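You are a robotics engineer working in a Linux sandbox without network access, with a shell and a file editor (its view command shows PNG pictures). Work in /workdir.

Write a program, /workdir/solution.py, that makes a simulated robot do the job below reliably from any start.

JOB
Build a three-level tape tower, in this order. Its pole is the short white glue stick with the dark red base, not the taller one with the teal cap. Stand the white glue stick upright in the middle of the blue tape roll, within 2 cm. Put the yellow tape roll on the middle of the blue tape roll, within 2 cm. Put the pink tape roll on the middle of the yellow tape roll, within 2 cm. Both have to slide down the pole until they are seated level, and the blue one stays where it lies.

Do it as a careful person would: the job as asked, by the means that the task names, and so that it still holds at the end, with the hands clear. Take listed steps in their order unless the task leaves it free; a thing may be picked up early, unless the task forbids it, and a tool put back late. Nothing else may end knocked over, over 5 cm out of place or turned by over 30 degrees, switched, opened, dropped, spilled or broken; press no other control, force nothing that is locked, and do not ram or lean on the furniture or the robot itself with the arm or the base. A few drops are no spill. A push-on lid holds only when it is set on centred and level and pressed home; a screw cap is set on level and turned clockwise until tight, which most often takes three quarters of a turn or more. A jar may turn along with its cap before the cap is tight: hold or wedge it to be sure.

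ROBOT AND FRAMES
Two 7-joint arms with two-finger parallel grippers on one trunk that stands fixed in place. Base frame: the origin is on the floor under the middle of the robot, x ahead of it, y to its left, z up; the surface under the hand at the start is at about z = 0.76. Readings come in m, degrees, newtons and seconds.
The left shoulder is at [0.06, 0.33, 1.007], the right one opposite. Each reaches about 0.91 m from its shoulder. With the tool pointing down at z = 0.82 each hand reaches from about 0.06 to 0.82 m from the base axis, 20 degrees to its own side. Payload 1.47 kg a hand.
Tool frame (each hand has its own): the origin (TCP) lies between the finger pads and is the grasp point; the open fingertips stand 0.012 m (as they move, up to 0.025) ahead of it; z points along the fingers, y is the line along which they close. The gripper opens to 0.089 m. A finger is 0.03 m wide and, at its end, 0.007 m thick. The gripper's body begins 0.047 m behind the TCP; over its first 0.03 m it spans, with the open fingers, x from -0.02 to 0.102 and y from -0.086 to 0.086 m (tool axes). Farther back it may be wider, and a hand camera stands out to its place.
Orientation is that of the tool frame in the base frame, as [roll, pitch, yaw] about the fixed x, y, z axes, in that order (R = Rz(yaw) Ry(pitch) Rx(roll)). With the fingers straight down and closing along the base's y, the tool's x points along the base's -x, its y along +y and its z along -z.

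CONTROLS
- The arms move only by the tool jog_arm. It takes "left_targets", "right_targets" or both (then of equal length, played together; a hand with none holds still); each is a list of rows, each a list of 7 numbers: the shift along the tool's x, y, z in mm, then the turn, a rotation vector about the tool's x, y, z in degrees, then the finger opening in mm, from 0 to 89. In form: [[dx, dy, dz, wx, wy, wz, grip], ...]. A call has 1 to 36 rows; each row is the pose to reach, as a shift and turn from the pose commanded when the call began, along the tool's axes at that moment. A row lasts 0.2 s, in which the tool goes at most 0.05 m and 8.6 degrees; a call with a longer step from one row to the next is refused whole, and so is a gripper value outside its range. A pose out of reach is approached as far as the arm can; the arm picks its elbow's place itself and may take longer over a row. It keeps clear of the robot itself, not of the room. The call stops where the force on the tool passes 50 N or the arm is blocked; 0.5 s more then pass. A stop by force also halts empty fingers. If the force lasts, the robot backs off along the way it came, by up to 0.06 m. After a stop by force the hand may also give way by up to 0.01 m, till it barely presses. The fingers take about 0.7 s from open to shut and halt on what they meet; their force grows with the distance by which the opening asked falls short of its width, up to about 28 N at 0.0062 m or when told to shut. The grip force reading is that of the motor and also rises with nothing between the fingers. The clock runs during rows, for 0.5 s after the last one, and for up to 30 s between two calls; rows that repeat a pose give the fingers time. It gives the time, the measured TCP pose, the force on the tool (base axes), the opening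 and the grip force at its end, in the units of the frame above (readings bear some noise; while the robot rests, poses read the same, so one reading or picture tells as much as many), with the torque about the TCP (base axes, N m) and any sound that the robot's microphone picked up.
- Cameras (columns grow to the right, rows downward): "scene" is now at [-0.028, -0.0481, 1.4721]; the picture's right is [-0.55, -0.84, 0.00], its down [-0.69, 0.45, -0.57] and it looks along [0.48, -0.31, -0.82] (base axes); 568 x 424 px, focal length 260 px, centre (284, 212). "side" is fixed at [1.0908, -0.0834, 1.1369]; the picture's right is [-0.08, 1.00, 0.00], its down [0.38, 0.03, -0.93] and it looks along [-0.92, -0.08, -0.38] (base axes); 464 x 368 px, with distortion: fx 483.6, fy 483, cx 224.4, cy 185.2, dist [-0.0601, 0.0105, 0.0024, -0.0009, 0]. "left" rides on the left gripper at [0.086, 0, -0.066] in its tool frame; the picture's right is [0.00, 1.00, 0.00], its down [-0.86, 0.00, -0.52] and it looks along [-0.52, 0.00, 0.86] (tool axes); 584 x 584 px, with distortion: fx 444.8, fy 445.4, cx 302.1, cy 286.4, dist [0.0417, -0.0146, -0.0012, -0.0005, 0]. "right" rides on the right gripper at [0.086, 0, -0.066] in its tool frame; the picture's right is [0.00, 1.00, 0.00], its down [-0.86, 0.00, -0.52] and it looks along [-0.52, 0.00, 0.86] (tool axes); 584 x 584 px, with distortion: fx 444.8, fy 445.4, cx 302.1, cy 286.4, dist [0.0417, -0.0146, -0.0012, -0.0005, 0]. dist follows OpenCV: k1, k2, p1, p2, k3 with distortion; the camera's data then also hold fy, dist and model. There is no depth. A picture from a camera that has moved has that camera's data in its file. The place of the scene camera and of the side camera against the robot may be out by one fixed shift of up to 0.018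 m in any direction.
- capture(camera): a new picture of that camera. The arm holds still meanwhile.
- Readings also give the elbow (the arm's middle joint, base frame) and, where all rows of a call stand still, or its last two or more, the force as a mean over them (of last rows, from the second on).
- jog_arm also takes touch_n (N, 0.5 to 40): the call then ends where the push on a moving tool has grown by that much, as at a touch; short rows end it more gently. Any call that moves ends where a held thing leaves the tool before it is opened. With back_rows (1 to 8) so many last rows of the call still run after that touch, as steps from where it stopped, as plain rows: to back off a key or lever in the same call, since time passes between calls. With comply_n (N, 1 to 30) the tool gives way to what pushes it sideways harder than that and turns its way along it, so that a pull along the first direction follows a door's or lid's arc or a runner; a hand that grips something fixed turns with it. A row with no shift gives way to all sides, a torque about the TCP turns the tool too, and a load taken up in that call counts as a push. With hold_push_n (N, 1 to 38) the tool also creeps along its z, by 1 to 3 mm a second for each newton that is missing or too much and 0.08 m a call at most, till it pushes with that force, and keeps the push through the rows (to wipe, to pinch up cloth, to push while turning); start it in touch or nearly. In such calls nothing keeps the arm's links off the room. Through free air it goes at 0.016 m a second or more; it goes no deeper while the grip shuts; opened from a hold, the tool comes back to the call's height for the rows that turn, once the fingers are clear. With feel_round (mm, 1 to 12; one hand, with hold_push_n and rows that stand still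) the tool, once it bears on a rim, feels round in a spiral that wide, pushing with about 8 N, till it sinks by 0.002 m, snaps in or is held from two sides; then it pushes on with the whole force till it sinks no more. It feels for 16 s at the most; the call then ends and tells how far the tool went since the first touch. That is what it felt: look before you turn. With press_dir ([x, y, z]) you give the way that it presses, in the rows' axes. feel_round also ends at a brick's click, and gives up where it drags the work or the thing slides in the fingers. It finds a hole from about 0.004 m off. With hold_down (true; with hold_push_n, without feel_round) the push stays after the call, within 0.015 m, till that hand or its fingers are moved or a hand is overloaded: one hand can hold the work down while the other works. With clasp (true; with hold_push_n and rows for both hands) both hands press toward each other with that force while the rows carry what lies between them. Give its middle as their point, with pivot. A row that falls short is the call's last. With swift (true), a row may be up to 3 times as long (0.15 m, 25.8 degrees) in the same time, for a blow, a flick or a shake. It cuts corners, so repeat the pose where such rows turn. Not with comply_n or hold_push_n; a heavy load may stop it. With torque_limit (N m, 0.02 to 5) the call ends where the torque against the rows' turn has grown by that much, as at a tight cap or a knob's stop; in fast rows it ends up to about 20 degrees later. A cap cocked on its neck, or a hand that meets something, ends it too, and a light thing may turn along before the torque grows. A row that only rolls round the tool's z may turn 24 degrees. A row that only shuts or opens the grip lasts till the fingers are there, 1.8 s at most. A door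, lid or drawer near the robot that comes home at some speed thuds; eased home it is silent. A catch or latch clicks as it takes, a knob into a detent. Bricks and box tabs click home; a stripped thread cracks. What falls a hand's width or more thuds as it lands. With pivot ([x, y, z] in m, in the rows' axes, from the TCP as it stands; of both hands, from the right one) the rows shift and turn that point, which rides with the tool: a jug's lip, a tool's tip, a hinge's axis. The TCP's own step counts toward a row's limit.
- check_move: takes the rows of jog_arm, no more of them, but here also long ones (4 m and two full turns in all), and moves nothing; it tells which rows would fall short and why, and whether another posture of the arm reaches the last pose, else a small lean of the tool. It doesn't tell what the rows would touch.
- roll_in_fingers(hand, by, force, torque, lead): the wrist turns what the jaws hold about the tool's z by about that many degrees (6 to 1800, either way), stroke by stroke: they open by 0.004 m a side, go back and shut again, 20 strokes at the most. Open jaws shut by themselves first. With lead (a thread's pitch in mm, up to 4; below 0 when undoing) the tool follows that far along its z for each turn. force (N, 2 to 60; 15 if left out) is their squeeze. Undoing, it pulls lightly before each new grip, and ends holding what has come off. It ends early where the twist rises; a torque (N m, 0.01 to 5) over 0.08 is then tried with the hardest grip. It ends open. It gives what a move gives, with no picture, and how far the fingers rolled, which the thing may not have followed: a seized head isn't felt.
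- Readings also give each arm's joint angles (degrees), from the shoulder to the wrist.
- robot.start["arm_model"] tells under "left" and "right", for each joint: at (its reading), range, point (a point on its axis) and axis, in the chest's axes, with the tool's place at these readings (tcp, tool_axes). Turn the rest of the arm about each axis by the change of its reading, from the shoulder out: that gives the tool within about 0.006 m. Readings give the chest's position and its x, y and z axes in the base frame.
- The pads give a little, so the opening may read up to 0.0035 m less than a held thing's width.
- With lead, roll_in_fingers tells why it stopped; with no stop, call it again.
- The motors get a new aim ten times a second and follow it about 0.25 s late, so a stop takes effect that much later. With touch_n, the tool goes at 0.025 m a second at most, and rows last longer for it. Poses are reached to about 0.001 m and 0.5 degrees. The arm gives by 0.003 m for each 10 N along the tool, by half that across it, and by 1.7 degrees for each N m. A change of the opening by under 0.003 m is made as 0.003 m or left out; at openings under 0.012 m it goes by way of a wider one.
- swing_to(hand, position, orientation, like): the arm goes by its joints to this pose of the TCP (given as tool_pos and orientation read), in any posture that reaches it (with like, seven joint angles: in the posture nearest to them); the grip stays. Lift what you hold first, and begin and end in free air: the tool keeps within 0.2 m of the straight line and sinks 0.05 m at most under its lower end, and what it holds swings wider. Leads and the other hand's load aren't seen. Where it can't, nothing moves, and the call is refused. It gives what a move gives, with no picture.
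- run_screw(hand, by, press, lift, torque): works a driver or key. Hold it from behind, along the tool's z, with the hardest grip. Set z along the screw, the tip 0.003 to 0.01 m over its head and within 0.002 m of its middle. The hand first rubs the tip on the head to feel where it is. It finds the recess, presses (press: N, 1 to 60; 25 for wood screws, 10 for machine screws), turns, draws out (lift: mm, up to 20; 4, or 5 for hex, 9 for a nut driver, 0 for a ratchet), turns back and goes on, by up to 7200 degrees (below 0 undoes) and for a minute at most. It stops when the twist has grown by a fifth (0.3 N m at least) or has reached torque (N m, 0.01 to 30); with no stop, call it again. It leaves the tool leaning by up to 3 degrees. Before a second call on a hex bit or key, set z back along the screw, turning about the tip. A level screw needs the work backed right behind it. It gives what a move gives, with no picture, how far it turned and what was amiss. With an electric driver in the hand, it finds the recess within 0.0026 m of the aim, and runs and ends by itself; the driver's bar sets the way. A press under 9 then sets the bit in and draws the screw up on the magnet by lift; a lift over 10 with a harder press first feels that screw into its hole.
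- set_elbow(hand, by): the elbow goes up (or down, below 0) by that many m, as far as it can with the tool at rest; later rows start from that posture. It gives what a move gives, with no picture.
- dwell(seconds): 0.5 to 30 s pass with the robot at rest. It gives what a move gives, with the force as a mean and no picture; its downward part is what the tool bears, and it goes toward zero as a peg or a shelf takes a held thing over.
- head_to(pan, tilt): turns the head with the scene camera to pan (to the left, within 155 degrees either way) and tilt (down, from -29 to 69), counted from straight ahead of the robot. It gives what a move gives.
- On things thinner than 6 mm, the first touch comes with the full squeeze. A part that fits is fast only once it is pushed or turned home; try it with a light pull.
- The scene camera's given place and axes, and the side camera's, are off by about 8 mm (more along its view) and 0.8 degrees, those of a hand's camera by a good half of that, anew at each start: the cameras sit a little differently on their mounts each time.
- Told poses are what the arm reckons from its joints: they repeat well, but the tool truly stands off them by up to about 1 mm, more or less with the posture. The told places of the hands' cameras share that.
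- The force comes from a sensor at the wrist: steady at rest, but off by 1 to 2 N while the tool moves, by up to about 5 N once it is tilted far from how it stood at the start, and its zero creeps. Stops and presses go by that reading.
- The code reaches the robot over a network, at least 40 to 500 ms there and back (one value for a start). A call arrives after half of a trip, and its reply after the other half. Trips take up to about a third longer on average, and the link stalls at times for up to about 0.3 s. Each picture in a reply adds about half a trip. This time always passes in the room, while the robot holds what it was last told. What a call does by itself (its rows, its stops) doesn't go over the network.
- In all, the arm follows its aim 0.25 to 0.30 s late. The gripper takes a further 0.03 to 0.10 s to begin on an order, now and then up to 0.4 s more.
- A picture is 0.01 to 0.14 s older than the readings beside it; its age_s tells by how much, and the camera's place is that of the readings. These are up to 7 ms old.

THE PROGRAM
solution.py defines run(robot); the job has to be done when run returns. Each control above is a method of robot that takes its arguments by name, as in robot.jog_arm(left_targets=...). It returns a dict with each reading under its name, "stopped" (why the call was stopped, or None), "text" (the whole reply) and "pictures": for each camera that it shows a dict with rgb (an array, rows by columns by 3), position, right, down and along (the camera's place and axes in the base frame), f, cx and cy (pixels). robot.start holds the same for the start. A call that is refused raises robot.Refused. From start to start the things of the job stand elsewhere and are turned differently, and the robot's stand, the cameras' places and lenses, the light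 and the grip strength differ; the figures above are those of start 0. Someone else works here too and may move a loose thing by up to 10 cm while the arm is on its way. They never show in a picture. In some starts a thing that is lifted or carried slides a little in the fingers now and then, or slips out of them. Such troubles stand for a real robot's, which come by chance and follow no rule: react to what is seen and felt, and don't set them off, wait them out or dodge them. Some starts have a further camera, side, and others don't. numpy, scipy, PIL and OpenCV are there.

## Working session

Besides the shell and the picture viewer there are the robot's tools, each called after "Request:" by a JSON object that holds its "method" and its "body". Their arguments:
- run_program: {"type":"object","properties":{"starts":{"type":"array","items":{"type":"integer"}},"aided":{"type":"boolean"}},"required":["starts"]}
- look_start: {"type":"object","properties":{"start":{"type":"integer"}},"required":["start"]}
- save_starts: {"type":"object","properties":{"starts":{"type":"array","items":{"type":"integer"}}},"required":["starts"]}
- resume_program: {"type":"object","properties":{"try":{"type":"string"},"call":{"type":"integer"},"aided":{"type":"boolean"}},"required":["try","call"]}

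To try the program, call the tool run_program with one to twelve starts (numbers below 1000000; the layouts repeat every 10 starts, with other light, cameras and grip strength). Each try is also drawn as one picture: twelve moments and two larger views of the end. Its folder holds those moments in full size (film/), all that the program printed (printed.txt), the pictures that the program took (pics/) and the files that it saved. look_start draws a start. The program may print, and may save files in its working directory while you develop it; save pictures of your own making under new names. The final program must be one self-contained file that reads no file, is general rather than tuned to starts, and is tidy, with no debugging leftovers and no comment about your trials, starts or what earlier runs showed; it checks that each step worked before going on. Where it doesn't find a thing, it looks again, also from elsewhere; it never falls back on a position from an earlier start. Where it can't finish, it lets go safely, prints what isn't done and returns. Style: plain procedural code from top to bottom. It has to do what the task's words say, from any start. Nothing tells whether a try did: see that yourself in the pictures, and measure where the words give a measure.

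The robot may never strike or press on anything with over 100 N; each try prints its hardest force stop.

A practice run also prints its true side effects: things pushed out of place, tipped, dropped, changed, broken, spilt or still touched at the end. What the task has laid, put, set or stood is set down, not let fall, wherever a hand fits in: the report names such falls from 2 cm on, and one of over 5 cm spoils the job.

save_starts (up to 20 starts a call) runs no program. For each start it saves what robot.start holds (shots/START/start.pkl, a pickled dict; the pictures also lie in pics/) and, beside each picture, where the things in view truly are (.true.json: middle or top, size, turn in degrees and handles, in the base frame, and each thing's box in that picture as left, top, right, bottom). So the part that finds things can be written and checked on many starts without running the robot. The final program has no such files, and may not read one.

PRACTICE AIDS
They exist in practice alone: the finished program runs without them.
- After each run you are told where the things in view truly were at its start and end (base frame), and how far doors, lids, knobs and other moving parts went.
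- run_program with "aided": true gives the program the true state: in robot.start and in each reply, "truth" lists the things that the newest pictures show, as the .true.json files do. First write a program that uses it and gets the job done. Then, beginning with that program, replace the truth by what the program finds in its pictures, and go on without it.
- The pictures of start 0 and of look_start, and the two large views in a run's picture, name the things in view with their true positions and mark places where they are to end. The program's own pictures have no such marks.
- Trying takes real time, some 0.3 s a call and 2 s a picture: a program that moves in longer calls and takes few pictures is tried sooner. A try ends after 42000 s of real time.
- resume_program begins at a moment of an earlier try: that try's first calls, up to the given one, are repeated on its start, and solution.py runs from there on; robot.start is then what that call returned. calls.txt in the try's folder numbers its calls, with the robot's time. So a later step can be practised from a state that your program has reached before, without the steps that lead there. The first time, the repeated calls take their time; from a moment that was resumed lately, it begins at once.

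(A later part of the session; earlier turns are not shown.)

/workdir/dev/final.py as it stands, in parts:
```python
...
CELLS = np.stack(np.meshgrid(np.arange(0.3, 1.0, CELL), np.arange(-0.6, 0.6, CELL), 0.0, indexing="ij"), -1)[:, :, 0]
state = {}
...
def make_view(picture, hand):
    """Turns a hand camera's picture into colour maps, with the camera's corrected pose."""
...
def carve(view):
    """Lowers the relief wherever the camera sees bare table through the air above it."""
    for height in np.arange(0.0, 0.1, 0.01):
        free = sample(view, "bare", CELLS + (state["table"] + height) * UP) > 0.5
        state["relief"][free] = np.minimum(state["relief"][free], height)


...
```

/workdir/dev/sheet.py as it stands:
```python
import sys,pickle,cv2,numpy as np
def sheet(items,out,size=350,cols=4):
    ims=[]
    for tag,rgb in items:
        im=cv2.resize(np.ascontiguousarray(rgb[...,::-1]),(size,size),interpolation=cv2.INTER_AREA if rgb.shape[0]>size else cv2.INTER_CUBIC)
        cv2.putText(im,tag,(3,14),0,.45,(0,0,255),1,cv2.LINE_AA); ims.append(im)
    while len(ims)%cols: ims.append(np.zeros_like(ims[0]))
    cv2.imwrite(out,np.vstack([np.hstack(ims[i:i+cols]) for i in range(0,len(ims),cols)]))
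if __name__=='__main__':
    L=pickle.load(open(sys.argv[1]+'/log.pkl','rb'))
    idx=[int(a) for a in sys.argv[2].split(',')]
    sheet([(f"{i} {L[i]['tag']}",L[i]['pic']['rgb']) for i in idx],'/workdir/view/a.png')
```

Request:
{"method": "run_program", "body": {"starts": [10,11,12,14,15,16,17,18,19,27], "aided": true}}

```text
start 10: the program ran to its end; ended at 163 s after 100 calls; force stops 0; side effects: none; picture: runs/008_start10/film.png
truly, at the start (base frame, m): empty glue stick middle [0.588, -0.257, 0.797], turned 156.0 degrees; white craft table top [0.85, 0.3, 0.76], turned -90.0 degrees; yellow washi tape middle [0.519, -0.156, 0.767], turned -119.0 degrees; blue washi tape middle [0.628, -0.16, 0.767], turned -90.0 degrees; pink washi tape middle [0.436, -0.076, 0.767], turned 11.0 degrees; green washi tape middle [0.57, 0.075, 0.767], turned -90.0 degrees; ink blending tool middle [0.72, -0.15, 0.797], turned -90.0 degrees; black ink pad lid middle [0.716, -0.435, 0.773], turned -74.0 degrees; teal ink pad lid middle [0.707, -0.331, 0.773], turned -85.0 degrees; black ink pad middle [0.716, -0.435, 0.767], turned -74.0 degrees; paste spatula middle [0.791, -0.072, 0.769], turned 6.0 degrees; teal ink pad middle [0.707, -0.331, 0.767], turned -85.0 degrees; coral ink pad lid middle [0.712, -0.232, 0.773], turned -97.0 degrees; coral ink pad middle [0.712, -0.232, 0.767], turned -97.0 degrees
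truly, at the end (base frame, m): empty glue stick middle [0.629, -0.16, 0.797], turned -175.0 degrees; white craft table top [0.85, 0.3, 0.76], turned -90.0 degrees; yellow washi tape middle [0.629, -0.159, 0.782], turned -123.0 degrees; blue washi tape middle [0.628, -0.16, 0.767], turned -90.0 degrees; pink washi tape middle [0.629, -0.159, 0.797], turned 14.0 degrees; black ink pad lid middle [0.716, -0.435, 0.773], turned -74.0 degrees; heart print wing cutout middle [0.7, 0.531, 0.761], its own corners [[0.685, 0.552, 0.76], [0.676, 0.52, 0.761], [0.713, 0.497, 0.765], [0.727, 0.557, 0.76]], 100% lying open; black ink pad middle [0.716, -0.435, 0.767], turned -74.0 degrees; teal ink pad lid middle [0.707, -0.331, 0.773], turned -85.0 degrees; seven-leaf sprig cutout middle [0.709, 0.558, 0.762], its own corners [[0.682, 0.576, 0.763], [0.691, 0.549, 0.762], [0.727, 0.541, 0.762], [0.736, 0.563, 0.762]], 100% lying open; small lace butterfly middle [0.715, 0.54, 0.762], its own corners [[0.691, 0.56, 0.761], [0.691, 0.519, 0.762], [0.736, 0.511, 0.763], [0.741, 0.564, 0.761]], 100% lying open; teal ink pad middle [0.707, -0.331, 0.767], turned -85.0 degrees; spotted lace butterfly middle [0.746, 0.552, 0.763], its own corners [[0.724, 0.572, 0.763], [0.724, 0.532, 0.763], [0.765, 0.514, 0.763], [0.765, 0.59, 0.763]], 100% lying open; jar lid middle [0.785, 0.423, 0.809], turned -78.0 degrees; texture paste jar middle [0.785, 0.423, 0.786], turned -78.0 degrees; coral ink pad lid middle [0.712, -0.232, 0.773], turned -97.0 degrees
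163.1 The tower stands.

start 11: the program ran to its end; ended at 197 s after 111 calls; force stops 0; side effects: none; picture: runs/008_start11/film.png
truly, at the start (base frame, m): empty glue stick middle [0.756, -0.033, 0.797], turned -68.0 degrees; white craft table top [0.95, 0.3, 0.76], turned -90.0 degrees; yellow washi tape middle [0.559, 0.258, 0.767], turned -112.0 degrees; blue washi tape middle [0.617, -0.078, 0.767], turned -90.0 degrees; pink washi tape middle [0.518, -0.038, 0.767], turned 125.0 degrees; green washi tape middle [0.67, 0.34, 0.767], turned -90.0 degrees; ink blending tool middle [0.82, -0.15, 0.797], turned -90.0 degrees; coral ink pad lid middle [0.812, -0.232, 0.773], turned -97.0 degrees
truly, at the end (base frame, m): empty glue stick middle [0.617, -0.078, 0.797], turned -67.0 degrees; white craft table top [0.95, 0.3, 0.76], turned -90.0 degrees; yellow washi tape middle [0.618, -0.078, 0.782], turned -141.0 degrees; blue washi tape middle [0.617, -0.078, 0.767], turned -90.0 degrees; pink washi tape middle [0.617, -0.079, 0.797], turned 103.0 degrees; green washi tape middle [0.67, 0.34, 0.767], turned -90.0 degrees
196.4 The tower stands.

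start 12: the program ran to its end; ended at 177 s after 107 calls; force stops 0; side effects: none; picture: runs/008_start12/film.png
truly, at the start (base frame, m): empty glue stick middle [0.575, 0.0, 0.797], turned 17.0 degrees; white craft table top [0.9, 0.25, 0.76], turned -90.0 degrees; yellow washi tape middle [0.68, 0.194, 0.767], turned 91.0 degrees; blue washi tape middle [0.491, 0.173, 0.767], turned -90.0 degrees; pink washi tape middle [0.496, -0.029, 0.767], turned -177.0 degrees; green washi tape middle [0.62, 0.335, 0.767], turned -90.0 degrees
truly, at the end (base frame, m): empty glue stick middle [0.491, 0.173, 0.797], turned 129.0 degrees; white craft table top [0.9, 0.25, 0.76], turned -90.0 degrees; yellow washi tape middle [0.491, 0.171, 0.782], turned -15.0 degrees; blue washi tape middle [0.491, 0.173, 0.767], turned -90.0 degrees; pink washi tape middle [0.491, 0.173, 0.797], turned -97.0 degrees; green washi tape middle [0.62, 0.335, 0.767], turned -90.0 degrees; heart print wing cutout middle [0.75, 0.481, 0.761], its own corners [[0.735, 0.502, 0.76], [0.726, 0.47, 0.761], [0.763, 0.447, 0.765], [0.777, 0.507, 0.76]], 100% lying open; teal ink pad lid middle [0.757, -0.381, 0.773], turned -85.0 degrees; black ink pad lid middle [0.766, -0.485, 0.773], turned -74.0 degrees; seven-leaf sprig cutout middle [0.759, 0.508, 0.762], its own corners [[0.732, 0.526, 0.763], [0.741, 0.499, 0.762], [0.777, 0.491, 0.762], [0.786, 0.513, 0.762]], 100% lying open; teal ink pad middle [0.757, -0.381, 0.767], turned -85.0 degrees; small lace butterfly middle [0.765, 0.49, 0.762], its own corners [[0.741, 0.51, 0.761], [0.741, 0.469, 0.762], [0.786, 0.461, 0.763], [0.791, 0.514, 0.761]], 100% lying open; black ink pad middle [0.766, -0.485, 0.767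], turned -74.0 degrees
177.0 The tower stands.

start 14: the program ran to its end; ended at 167 s after 108 calls; force stops 0; side effects: none; picture: runs/008_start14/film.png
truly, at the start (base frame, m): empty glue stick middle [0.67, -0.096, 0.797], turned -57.0 degrees; white craft table top [0.9, 0.3, 0.76], turned -90.0 degrees; yellow washi tape middle [0.536, -0.009, 0.767], turned -45.0 degrees; blue washi tape middle [0.504, -0.127, 0.767], turned -90.0 degrees; pink washi tape middle [0.462, 0.04, 0.767], turned 12.0 degrees; green washi tape middle [0.62, 0.174, 0.767], turned -90.0 degrees
truly, at the end (base frame, m): empty glue stick middle [0.504, -0.127, 0.797], turned -54.0 degrees; white craft table top [0.9, 0.3, 0.76], turned -90.0 degrees; yellow washi tape middle [0.505, -0.127, 0.782], turned -110.0 degrees; blue washi tape middle [0.504, -0.127, 0.767], turned -90.0 degrees; pink washi tape middle [0.504, -0.127, 0.797], turned -26.0 degrees; green washi tape middle [0.62, 0.174, 0.767], turned -90.0 degrees; heart print wing cutout middle [0.75, 0.531, 0.761], its own corners [[0.735, 0.552, 0.76], [0.726, 0.52, 0.761], [0.763, 0.497, 0.765], [0.777, 0.557, 0.76]], 100% lying open; black ink pad lid middle [0.766, -0.435, 0.773], turned -74.0 degrees; teal ink pad lid middle [0.757, -0.331, 0.773], turned -85.0 degrees; seven-leaf sprig cutout middle [0.759, 0.558, 0.762], its own corners [[0.732, 0.576, 0.763], [0.741, 0.549, 0.762], [0.777, 0.541, 0.762], [0.786, 0.563, 0.762]], 100% lying open; small lace butterfly middle [0.765, 0.54, 0.762], its own corners [[0.741, 0.56, 0.761], [0.741, 0.519, 0.762], [0.786, 0.511, 0.763], [0.791, 0.564, 0.761]], 100% lying open
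167.0 The tower stands.

start 15: the program ran to its end; ended at 221 s after 133 calls; force stops 0; side effects: none; picture: runs/008_start15/film.png
truly, at the start (base frame, m): empty glue stick middle [0.735, 0.228, 0.797], turned 143.0 degrees; white craft table top [0.9, 0.35, 0.76], turned -90.0 degrees; yellow washi tape middle [0.69, 0.074, 0.767], turned 51.0 degrees; blue washi tape middle [0.596, -0.217, 0.767], turned -90.0 degrees; pink washi tape middle [0.526, -0.128, 0.767], turned -160.0 degrees; teal ink pad lid middle [0.757, -0.281, 0.773], turned -85.0 degrees; coral ink pad lid middle [0.762, -0.182, 0.773], turned -97.0 degrees; teal ink pad middle [0.757, -0.281, 0.767], turned -85.0 degrees; coral ink pad middle [0.762, -0.182, 0.767], turned -97.0 degrees; ink blending tool middle [0.77, -0.1, 0.797], turned -90.0 degrees; black ink pad lid middle [0.766, -0.385, 0.773], turned -74.0 degrees; black ink pad middle [0.766, -0.385, 0.767], turned -74.0 degrees; heart print wing cutout middle [0.75, 0.581, 0.761], its own corners [[0.735, 0.602, 0.76], [0.726, 0.57, 0.761], [0.763, 0.547, 0.765], [0.777, 0.607, 0.76]], 100% lying open; seven-leaf sprig cutout middle [0.759, 0.608, 0.762], its own corners [[0.732, 0.626, 0.763], [0.741, 0.599, 0.762], [0.777, 0.591, 0.762], [0.786, 0.613, 0.762]], 100% lying open; small lace butterfly middle [0.765, 0.59, 0.762], its own corners [[0.741, 0.61, 0.761], [0.741, 0.569, 0.762], [0.786, 0.561, 0.763], [0.791, 0.614, 0.761]], 100% lying open; amen stamp middle [0.838, -0.262, 0.771], turned -99.0 degrees
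truly, at the end (base frame, m): empty glue stick middle [0.596, -0.218, 0.797], turned 32.0 degrees; white craft table top [0.9, 0.35, 0.76], turned -90.0 degrees; yellow washi tape middle [0.597, -0.218, 0.782], turned -50.0 degrees; blue washi tape middle [0.596, -0.217, 0.767], turned -90.0 degrees; pink washi tape middle [0.596, -0.218, 0.797], turned 168.0 degrees; green washi tape middle [0.62, 0.185, 0.767], turned -90.0 degrees; black ink pad lid middle [0.766, -0.385, 0.773], turned -74.0 degrees; black ink pad middle [0.766, -0.385, 0.767], turned -74.0 degrees; heart print wing cutout middle [0.75, 0.581, 0.761], its own corners [[0.735, 0.602, 0.76], [0.726, 0.57, 0.761], [0.763, 0.547, 0.765], [0.777, 0.607, 0.76]], 100% lying open
84.2 the stick has slipped in the fingers
87.0 the stick met something where it was to be put
221.1 The tower stands.

start 16: the program ran to its end; ended at 210 s after 118 calls; force stops 0; side effects: none; picture: runs/008_start16/film.png
truly, at the start (base frame, m): empty glue stick middle [0.683, 0.156, 0.797], turned -119.0 degrees; white craft table top [0.85, 0.35, 0.76], turned -90.0 degrees; yellow washi tape middle [0.614, 0.336, 0.767], turned -16.0 degrees; blue washi tape middle [0.418, 0.124, 0.767], turned -90.0 degrees; pink washi tape middle [0.592, -0.092, 0.767], turned 33.0 degrees; ink blending tool middle [0.72, -0.1, 0.797], turned -90.0 degrees; coral ink pad lid middle [0.712, -0.182, 0.773], turned -97.0 degrees; green washi tape middle [0.57, 0.223, 0.767], turned -90.0 degrees; coral ink pad middle [0.712, -0.182, 0.767], turned -97.0 degrees; teal ink pad lid middle [0.707, -0.281, 0.773], turned -85.0 degrees; teal ink pad middle [0.707, -0.281, 0.767], turned -85.0 degrees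; paste spatula middle [0.792, -0.022, 0.769], turned 6.0 degrees; amen stamp middle [0.788, -0.262, 0.771], turned -99.0 degrees; black ink pad lid middle [0.716, -0.385, 0.773], turned -74.0 degrees; black ink pad middle [0.716, -0.385, 0.767], turned -74.0 degrees
truly, at the end (base frame, m): empty glue stick middle [0.418, 0.124, 0.797], turned 110.0 degrees; white craft table top [0.85, 0.35, 0.76], turned -90.0 degrees; yellow washi tape middle [0.418, 0.124, 0.782], turned -25.0 degrees; blue washi tape middle [0.418, 0.124, 0.767], turned -90.0 degrees; pink washi tape middle [0.418, 0.125, 0.797], turned 65.0 degrees; green washi tape middle [0.57, 0.223, 0.767], turned -90.0 degrees; black ink pad lid middle [0.716, -0.385, 0.773], turned -74.0 degrees; black ink pad middle [0.716, -0.385, 0.767], turned -74.0 degrees; heart print wing cutout middle [0.7, 0.581, 0.761], its own corners [[0.685, 0.602, 0.76], [0.676, 0.57, 0.761], [0.713, 0.547, 0.765], [0.727, 0.607, 0.76]], 100% lying open; small lace butterfly middle [0.715, 0.59, 0.762], its own corners [[0.691, 0.61, 0.761], [0.691, 0.57, 0.762], [0.736, 0.561, 0.763], [0.741, 0.615, 0.761]], 100% lying open; seven-leaf sprig cutout middle [0.709, 0.608, 0.762], its own corners [[0.682, 0.626, 0.763], [0.691, 0.6, 0.762], [0.727, 0.591, 0.762], [0.736, 0.613, 0.762]], 100% lying open; teal ink pad lid middle [0.707, -0.281, 0.773], turned -85.0 degrees; teal ink pad middle [0.707, -0.281, 0.767], turned -85.0 degrees; jar lid middle [0.785, 0.473, 0.809], turned -78.0 degrees; spotted lace butterfly middle [0.746, 0.602, 0.763], its own corners [[0.724, 0.622, 0.763], [0.724, 0.582, 0.763], [0.765, 0.564, 0.763], [0.765, 0.64, 0.763]], 100% lying open; texture paste jar middle [0.785, 0.473, 0.786], turned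 -78.0 degrees
209.9 The tower stands.

start 17: the program ran to its end; ended at 199 s after 107 calls; force stops 0; side effects: none; picture: runs/008_start17/film.png
truly, at the start (base frame, m): empty glue stick middle [0.615, 0.185, 0.797], turned 132.0 degrees; white craft table top [0.85, 0.35, 0.76], turned -90.0 degrees; yellow washi tape middle [0.459, 0.317, 0.767], turned 169.0 degrees; blue washi tape middle [0.502, 0.169, 0.767], turned -90.0 degrees; pink washi tape middle [0.432, -0.014, 0.767], turned -131.0 degrees; green washi tape middle [0.538, 0.27, 0.767], turned -90.0 degrees; ink blending tool middle [0.72, -0.1, 0.797], turned -90.0 degrees; coral ink pad lid middle [0.712, -0.182, 0.773], turned -97.0 degrees; coral ink pad middle [0.712, -0.182, 0.767], turned -97.0 degrees; teal ink pad lid middle [0.707, -0.281, 0.773], turned -85.0 degrees; teal ink pad middle [0.707, -0.281, 0.767], turned -85.0 degrees; paste spatula middle [0.792, -0.022, 0.769], turned 6.0 degrees
truly, at the end (base frame, m): empty glue stick middle [0.502, 0.168, 0.797], turned 7.0 degrees; white craft table top [0.85, 0.35, 0.76], turned -90.0 degrees; yellow washi tape middle [0.503, 0.167, 0.782], turned 130.0 degrees; blue washi tape middle [0.502, 0.169, 0.767], turned -90.0 degrees; pink washi tape middle [0.502, 0.168, 0.797], turned -88.0 degrees; green washi tape middle [0.538, 0.27, 0.767], turned -90.0 degrees; black ink pad lid middle [0.716, -0.385, 0.773], turned -74.0 degrees; black ink pad middle [0.716, -0.385, 0.767], turned -74.0 degrees; heart print wing cutout middle [0.7, 0.581, 0.761], its own corners [[0.685, 0.602, 0.76], [0.676, 0.57, 0.761], [0.713, 0.547, 0.765], [0.727, 0.607, 0.76]], 100% lying open; small lace butterfly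 middle [0.715, 0.59, 0.762], its own corners [[0.691, 0.61, 0.761], [0.691, 0.569, 0.762], [0.736, 0.561, 0.763], [0.741, 0.614, 0.761]], 100% lying open; seven-leaf sprig cutout middle [0.709, 0.608, 0.762], its own corners [[0.682, 0.626, 0.763], [0.691, 0.599, 0.762], [0.727, 0.591, 0.762], [0.736, 0.613, 0.762]], 100% lying open; teal ink pad lid middle [0.707, -0.281, 0.773], turned -85.0 degrees; teal ink pad middle [0.707, -0.281, 0.767], turned -85.0 degrees; jar lid middle [0.785, 0.473, 0.809], turned -78.0 degrees; spotted lace butterfly middle [0.746, 0.602, 0.763], its own corners [[0.724, 0.622, 0.763], [0.724, 0.582, 0.763], [0.765, 0.564, 0.763], [0.765, 0.64, 0.763]], 100% lying open; texture paste jar middle [0.785, 0.473, 0.786], turned -78.0 degrees
199.3 The tower stands.

start 18: the program ran to its end; ended at 192 s after 110 calls; force stops 0; side effects: none; picture: runs/008_start18/film.png
truly, at the start (base frame, m): empty glue stick middle [0.646, -0.218, 0.797], turned -131.0 degrees; white craft table top [0.9, 0.3, 0.76], turned -90.0 degrees; yellow washi tape middle [0.472, 0.18, 0.767], turned 149.0 degrees; blue washi tape middle [0.712, 0.008, 0.767], turned -90.0 degrees; pink washi tape middle [0.493, 0.038, 0.767], turned -26.0 degrees; green washi tape middle [0.62, 0.152, 0.767], turned -90.0 degrees; coral ink pad lid middle [0.762, -0.232, 0.773], turned -97.0 degrees; teal ink pad lid middle [0.757, -0.331, 0.773], turned -85.0 degrees; coral ink pad middle [0.762, -0.232, 0.767], turned -97.0 degrees; teal ink pad middle [0.757, -0.331, 0.767], turned -85.0 degrees; ink blending tool middle [0.77, -0.15, 0.797], turned -90.0 degrees; black ink pad lid middle [0.766, -0.435, 0.773], turned -74.0 degrees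; black ink pad middle [0.766, -0.435, 0.767], turned -74.0 degrees; amen stamp middle [0.838, -0.312, 0.771], turned -99.0 degrees; paste spatula middle [0.841, -0.072, 0.769], turned 6.0 degrees; jar lid middle [0.835, 0.423, 0.809], turned -78.0 degrees
truly, at the end (base frame, m): empty glue stick middle [0.713, 0.007, 0.797], turned -114.0 degrees; white craft table top [0.9, 0.3, 0.76], turned -90.0 degrees; yellow washi tape middle [0.714, 0.007, 0.782], turned 122.0 degrees; blue washi tape middle [0.712, 0.008, 0.767], turned -90.0 degrees; pink washi tape middle [0.713, 0.008, 0.797], turned -39.0 degrees; heart print wing cutout middle [0.75, 0.531, 0.761], its own corners [[0.735, 0.552, 0.76], [0.726, 0.52, 0.761], [0.763, 0.497, 0.765], [0.777, 0.557, 0.76]], 100% lying open; black ink pad lid middle [0.766, -0.435, 0.773], turned -74.0 degrees; seven-leaf sprig cutout middle [0.759, 0.558, 0.762], its own corners [[0.732, 0.576, 0.763], [0.741, 0.549, 0.762], [0.777, 0.541, 0.762], [0.786, 0.563, 0.762]], 100% lying open; teal ink pad lid middle [0.757, -0.331, 0.773], turned -85.0 degrees; small lace butterfly middle [0.765, 0.54, 0.762], its own corners [[0.741, 0.56, 0.761], [0.741, 0.519, 0.762], [0.786, 0.511, 0.763], [0.791, 0.564, 0.761]], 100% lying open; green washi tape middle [0.62, 0.152, 0.767], turned -90.0 degrees
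192.0 The tower stands.

start 19: the program ran to its end; ended at 182 s after 113 calls; force stops 0; side effects: none; picture: runs/008_start19/film.png
truly, at the start (base frame, m): empty glue stick middle [0.782, 0.144, 0.797], turned 174.0 degrees; white craft table top [0.95, 0.3, 0.76], turned -90.0 degrees; yellow washi tape middle [0.555, 0.347, 0.767], turned -49.0 degrees; blue washi tape middle [0.712, 0.007, 0.767], turned -90.0 degrees; pink washi tape middle [0.631, -0.175, 0.767], turned -129.0 degrees; green washi tape middle [0.67, 0.286, 0.767], turned -90.0 degrees; ink blending tool middle [0.82, -0.15, 0.797], turned -90.0 degrees; coral ink pad lid middle [0.812, -0.232, 0.773], turned -97.0 degrees; coral ink pad middle [0.812, -0.232, 0.767], turned -97.0 degrees
truly, at the end (base frame, m): empty glue stick middle [0.711, 0.008, 0.797], turned 142.0 degrees; white craft table top [0.95, 0.3, 0.76], turned -90.0 degrees; yellow washi tape middle [0.712, 0.008, 0.782], turned -72.0 degrees; blue washi tape middle [0.712, 0.007, 0.767], turned -90.0 degrees; pink washi tape middle [0.712, 0.008, 0.797], turned -116.0 degrees; green washi tape middle [0.67, 0.286, 0.767], turned -90.0 degrees
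181.5 The tower stands.

start 27: the program ran to its end; ended at 185 s after 107 calls; force stops 0; side effects: none; picture: runs/008_start27/film.png
truly, at the start (base frame, m): empty glue stick middle [0.615, 0.185, 0.797], turned 132.0 degrees; white craft table top [0.85, 0.35, 0.76], turned -90.0 degrees; yellow washi tape middle [0.459, 0.317, 0.767], turned 169.0 degrees; blue washi tape middle [0.502, 0.169, 0.767], turned -90.0 degrees; pink washi tape middle [0.432, -0.014, 0.767], turned -131.0 degrees; ink blending tool middle [0.72, -0.1, 0.797], turned -90.0 degrees; green washi tape middle [0.538, 0.27, 0.767], turned -90.0 degrees; coral ink pad lid middle [0.712, -0.182, 0.773], turned -97.0 degrees; coral ink pad middle [0.712, -0.182, 0.767], turned -97.0 degrees; heart print wing cutout middle [0.7, 0.581, 0.761], its own corners [[0.685, 0.602, 0.76], [0.676, 0.57, 0.761], [0.713, 0.547, 0.765], [0.727, 0.607, 0.76]], 100% lying open; paste spatula middle [0.792, -0.022, 0.769], turned 6.0 degrees; small lace butterfly middle [0.715, 0.59, 0.762], its own corners [[0.691, 0.61, 0.761], [0.691, 0.569, 0.762], [0.736, 0.561, 0.763], [0.741, 0.614, 0.761]], 100% lying open; seven-leaf sprig cutout middle [0.709, 0.608, 0.762], its own corners [[0.682, 0.626, 0.763], [0.691, 0.599, 0.762], [0.727, 0.591, 0.762], [0.736, 0.613, 0.762]], 100% lying open; jar lid middle [0.785, 0.473, 0.809], turned -78.0 degrees; long rose cutout middle [0.734, 0.598, 0.761], its own corners [[0.693, 0.626, 0.761], [0.721, 0.581, 0.761], [0.78, 0.576, 0.761], [0.716, 0.631, 0.761]], 100% lying open; texture paste jar middle [0.785, 0.473, 0.786], turned -78.0 degrees
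truly, at the end (base frame, m): empty glue stick middle [0.502, 0.168, 0.797], turned 7.0 degrees; white craft table top [0.85, 0.35, 0.76], turned -90.0 degrees; yellow washi tape middle [0.503, 0.167, 0.782], turned 130.0 degrees; blue washi tape middle [0.502, 0.169, 0.767], turned -90.0 degrees; pink washi tape middle [0.502, 0.169, 0.797], turned -108.0 degrees; green washi tape middle [0.538, 0.27, 0.767], turned -90.0 degrees; black ink pad lid middle [0.716, -0.385, 0.773], turned -74.0 degrees; black ink pad middle [0.716, -0.385, 0.767], turned -74.0 degrees; heart print wing cutout middle [0.7, 0.581, 0.761], its own corners [[0.685, 0.602, 0.76], [0.676, 0.57, 0.761], [0.713, 0.547, 0.765], [0.727, 0.607, 0.76]], 100% lying open; small lace butterfly middle [0.715, 0.59, 0.762], its own corners [[0.691, 0.61, 0.761], [0.691, 0.569, 0.762], [0.736, 0.561, 0.763], [0.741, 0.614, 0.761]], 100% lying open; seven-leaf sprig cutout middle [0.709, 0.608, 0.762], its own corners [[0.682, 0.626, 0.763], [0.691, 0.599, 0.762], [0.727, 0.591, 0.762], [0.736, 0.613, 0.762]], 100% lying open; teal ink pad lid middle [0.707, -0.281, 0.773], turned -85.0 degrees; teal ink pad middle [0.707, -0.281, 0.767], turned -85.0 degrees; jar lid middle [0.785, 0.473, 0.809], turned -78.0 degrees; long rose cutout middle [0.734, 0.598, 0.761], its own corners [[0.693, 0.626, 0.761], [0.721, 0.581, 0.761], [0.78, 0.576, 0.761], [0.716, 0.631, 0.761]], 100% lying open; spotted lace butterfly middle [0.746, 0.602, 0.763], its own corners [[0.724, 0.622, 0.763], [0.724, 0.582, 0.763], [0.765, 0.564, 0.763], [0.765, 0.64, 0.763]], 100% lying open
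184.5 The tower stands.
```

```bash
cd /workdir && python3 dev/summ.py 008
```

```text
008_start10 29 pics ['s:r h8 t0', 'y:r h21 t10', 'p:r h14 t10'] cal [('0.7608', '2.6'), ('0.7589', '1.7')]
008_start11 29 pics ['s:r h23 t20', 'y:l h-8 t10', 'p:r h33 t10'] cal [('0.7599', '1.1'), ('0.7589', '1.1')]
008_start12 29 pics ['s:l h-33 t0', 'y:l h-12 t0', 'p:l h-39 t0'] cal [('0.7611', '1.2'), ('0.7608', '0.7')]
008_start14 29 pics ['s:r h21 t10', 'y:r h34 t0', 'p:r h3 t0'] cal [('0.7602', '1.6'), ('0.7604', '1.3')]
008_start15 34 pics ['s:l h-9 t30', 's:r h28 t10', 'y:r h33 t20', 'p:r h23 t0'] cal [('0.7604', '1.5'), ('0.7601', '1.1')]
    slide stick pic 14 [-21.6  -0.   33.2] tilt 1
    PRINT the stick has slipped in the fingers
    * lower ['left', 'stick'] -> False 2.5s
    PRINT the stick met something where it was to be put
008_start16 29 pics ['s:l h-16 t10', 'y:l h1 t0', 'p:r h24 t10'] cal [('0.7601', '1.5'), ('0.7601', '0.6')]
008_start17 30 pics ['s:l h-15 t0', 'y:l h-2 t0', 'p:l h-23 t0'] cal [('0.7601', '1.4'), ('0.7598', '0.9')]
008_start18 29 pics ['s:r h11 t20', 'y:l h0 t20', 'p:l h-14 t20'] cal [('0.7606', '1.9'), ('0.7593', '2.0')]
008_start19 30 pics ['s:l h-15 t30', 'y:l h2 t20', 'p:r h15 t20'] cal [('0.7599', '1.2'), ('0.7593', '0.9')]
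008_start27 30 pics ['s:l h-15 t0', 'y:l h-2 t0', 'p:l h-3 t0'] cal [('0.7603', '1.4'), ('0.7603', '1.0')]
```

```bash
cd /workdir && awk '/^\* plan/{n++} n==1' runs/008_start15/detail.txt | grep -v "where {" | sed -e "s/, ('yellow.*//" | cut -c1-250 | head -30; python3 dev/sheet.py runs/008_start15 12,13,14,15
```

```text
* plan ['stick'] -> ['left', [0.7285, 0.2285, 0.8177, -8.6321, 30.0], None] 0.1s
  #30 61.5 l n2 [0.7278 0.2282 0.8992] [180 -30  -9] j [ 12  27  -4 105   5  19  -3] o 0.0888 F [0.7, 0.2, 0.8]  
  #31 62.9 l n3 [0.729  0.2288 0.8781] [180 -30  -9] j [ 12  29  -4 105   5  16  -4] o 0.0488 F [1.1, 0.1, 0.7]  
 #32 pic 12 transfer>take [('stick', [0.735, 0.228, 0.797], 0)
* note_things [] -> ['stick'] 0.1s
  #33 64.4 l n2 [0.7288 0.2279 0.8781] [180 -30  -9] j [ 12  29  -4 105   5  16  -4] o 0.0488 F [0.8, -0.3, 1.0]  
  #34 67.9 l n14 [0.7299 0.2279 0.8175] [-180  -30   -9] j [ 12  36  -3 106   5   8  -4] o 0.0488 F [1.2, 0.3, 0.4]  
  #35 69.4 l n2 [0.7299 0.2279 0.8173] [-180  -30   -9] j [ 12  36  -3 106   5   8  -4] o 0.0188 F [1.4, 0.2, 0.8]  
  #36 71.1 l n5 [0.7287 0.2285 0.848 ] [-180  -30   -9] j [ 12  32  -3 106   5  12  -4] o 0.0188 F [0.7, 0.2, 0.4]  
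 #37 pic 13 transfer>stack>see_hold [('stick', [0.734, 0.229, 0.828], 1)
* find_held ['stick'] -> [[-0.0234, -0.0006, 0.0512], [0.5099, -0.0054, -0.8602]] 0.2s
  #38 73.1 l n4 [0.7141 0.1918 0.8459] [180 -30 -14] j [ 12  31   0 108   5  10  -6] o 0.0188 F [0.8, -0.2, 1.0]  
  #39 74.5 l n4 [0.6996 0.1552 0.8465] [180 -31 -19] j [ 12  30   3 110   4   9  -8] o 0.0188 F [0.9, 0.2, 0.5]  
  #40 76.1 l n4 [0.6864 0.1187 0.8453] [-180  -31  -24] j [ 13  30   6 110   4   9 -10] o 0.0188 F [1.1, 0.1, 1.0]  
  #41 77.5 l n4 [0.6863 0.119  0.8769] [-180  -31  -24] j [ 13  27   6 110   4  13 -10] o 0.0188 F [0.6, 0.3, 0.4]  
  #42 79.0 l n4 [0.6718 0.0819 0.8756] [180 -30 -29] j [ 14  27   9 110   3  14 -12] o 0.0188 F [0.8, 0.6, 0.9]  
  #43 80.7 l n4 [0.6591 0.0456 0.8761] [-180  -31  -35] j [ 15  28  11 109   2  14 -13] o 0.0188 F [0.7, 0.7, 1.1]  
  #44 82.2 l n4 [0.6444 0.0087 0.8759] [180 -31 -40] j [ 16  28  14 108   2  14 -16] o 0.0188 F [0.5, 0.3, 0.4]  
  #45 84.2 l n4 [ 0.6307 -0.0284  0.8765] [180 -30 -45] j [ 17  30  16 106   1  16 -18] o 0.0165 F [0.4, 0.1, 1.0]  
PRINT the stick has slipped in the fingers
 #46 pic 14 empty_hand>see_hold [('stick', [0.634, -0.03, 0.817], 1)
* find_held ['stick'] -> [[-0.0374, -0.0013, 0.074], [0.5435, 0.0143, -0.8393]] 0.2s
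  #47 87.0 l n9 [ 0.6291 -0.0267  0.8565] [180 -32 -45] j [ 15  32  17 108   2  10 -19] o 0.0165 F [0.7, 0.4, 1.1] stopped in row 8 (left hand): the force on the tool changed by as much as was asked; the commanded pose now lies on the row's line, as 
* lower ['left', 'stick'] -> False 2.5s
PRINT the stick met something where it was to be put
  #48 88.2 l n33 [ 0.6291 -0.0268  0.8564] [-180  -33  -45] j [ 16  32  17 108   2  10 -19] o 0.0165 F [0.4, 1.0, 1.2] stopped in row 3 (left hand): the force on the tool changed by as much as was asked; the commanded pose now lies on the row's line,
  #49 89.6 l n2 [ 0.6291 -0.0268  0.8565] [-180  -33  -45] j [ 16  32  17 108   2  10 -19] o 0.0363 F [0.3, 0.7, 0.6]  
  #50 91.1 l n4 [ 0.6284 -0.0266  0.8995] [-180  -33  -45] j [ 15  27  18 108   2  15 -19] o 0.0363 F [0.5, 0.5, 0.4]  
  #51 95.8 l n20 [0.3993 0.4601 1.0005] [180   0  21] j [ -9 -22 -11 133  -4  69   4] o 0.0363 F [0.2, -0.5, 0.1]  
  #52 98.9 r n12 [ 0.5817 -0.22    0.8995] [-180  -23   12] j [ 42   5 -30 132   7  20  -5] o 0.0888 F [0.5, 0.0, -0.1]  
```

View /workdir/view/a.png

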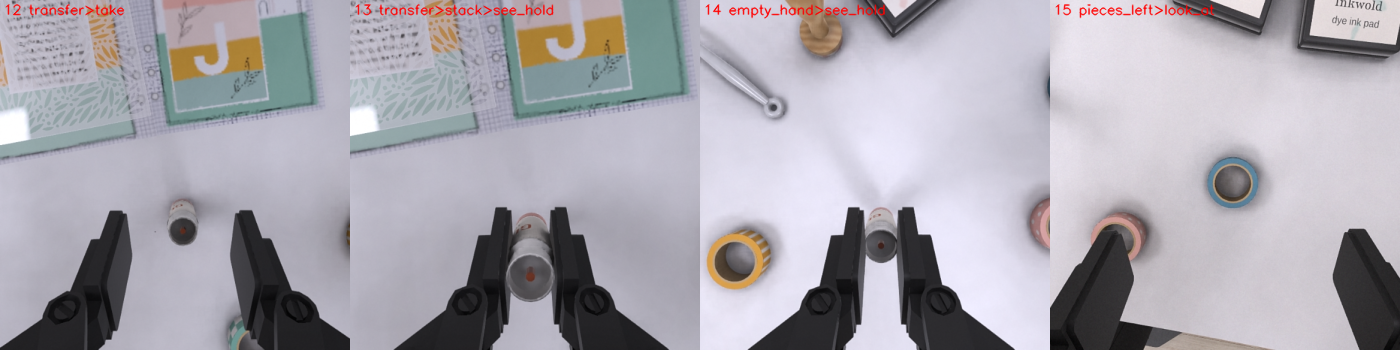

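```bash
cd /workdir && cat > dev/relief.py <<'E'
import sys,pickle,cv2,numpy as np
exec(open('/workdir/dev/final.py').read())
ims=[]
for a in sys.argv[1:]:
    d,upto=a.split(':'); L=pickle.load(open(f'/workdir/runs/{d}/log.pkl','rb')); S=pickle.load(open(f'/workdir/runs/{d}/state.pkl','rb'))
    state.update(S); state['relief']=np.full(CELLS.shape[:2],0.1)
    for e in L[:int(upto)+1]:
        v=make_view(e['pic'],e['hand']); carve(v)
    r=state['relief'][::-1,::-1]
    im=cv2.applyColorMap((r*2550).astype(np.uint8),cv2.COLORMAP_JET); im[r==0]=255
    im=cv2.resize(im,None,fx=2.8,fy=2.8,interpolation=cv2.INTER_NEAREST); cv2.putText(im,a,(3,14),0,.5,(255,255,255),1); ims.append(im)
cv2.imwrite('/workdir/view/a.png',np.vstack([np.hstack(ims[i:i+2]) for i in range(0,len(ims),2)]))
E
python3 dev/relief.py 008_start15:13 008_start10:13 008_start16:13 008_start19:13; grep "where {" runs/008_start15/detail.txt | sed -n 12,13p
```

```text
    where {'stick': [0.7352, 0.2275, 0.7601], 'yellow': [0.6854, 0.0703, 0.7604], 'green': [0.6203, 0.1848, 0.7601], 'blue': [0.5957, -0.2169, 0.7601], 'pink': [0.5265, -0.1292, 0.7604]} ['blue']
    where {'stick': [0.7356, 0.2271, 0.7601], 'yellow': [0.6854, 0.0703, 0.7604], 'green': [0.6203, 0.1848, 0.7601], 'blue': [0.5957, -0.2169, 0.7601], 'pink': [0.5265, -0.1292, 0.7604]} ['blue']
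```

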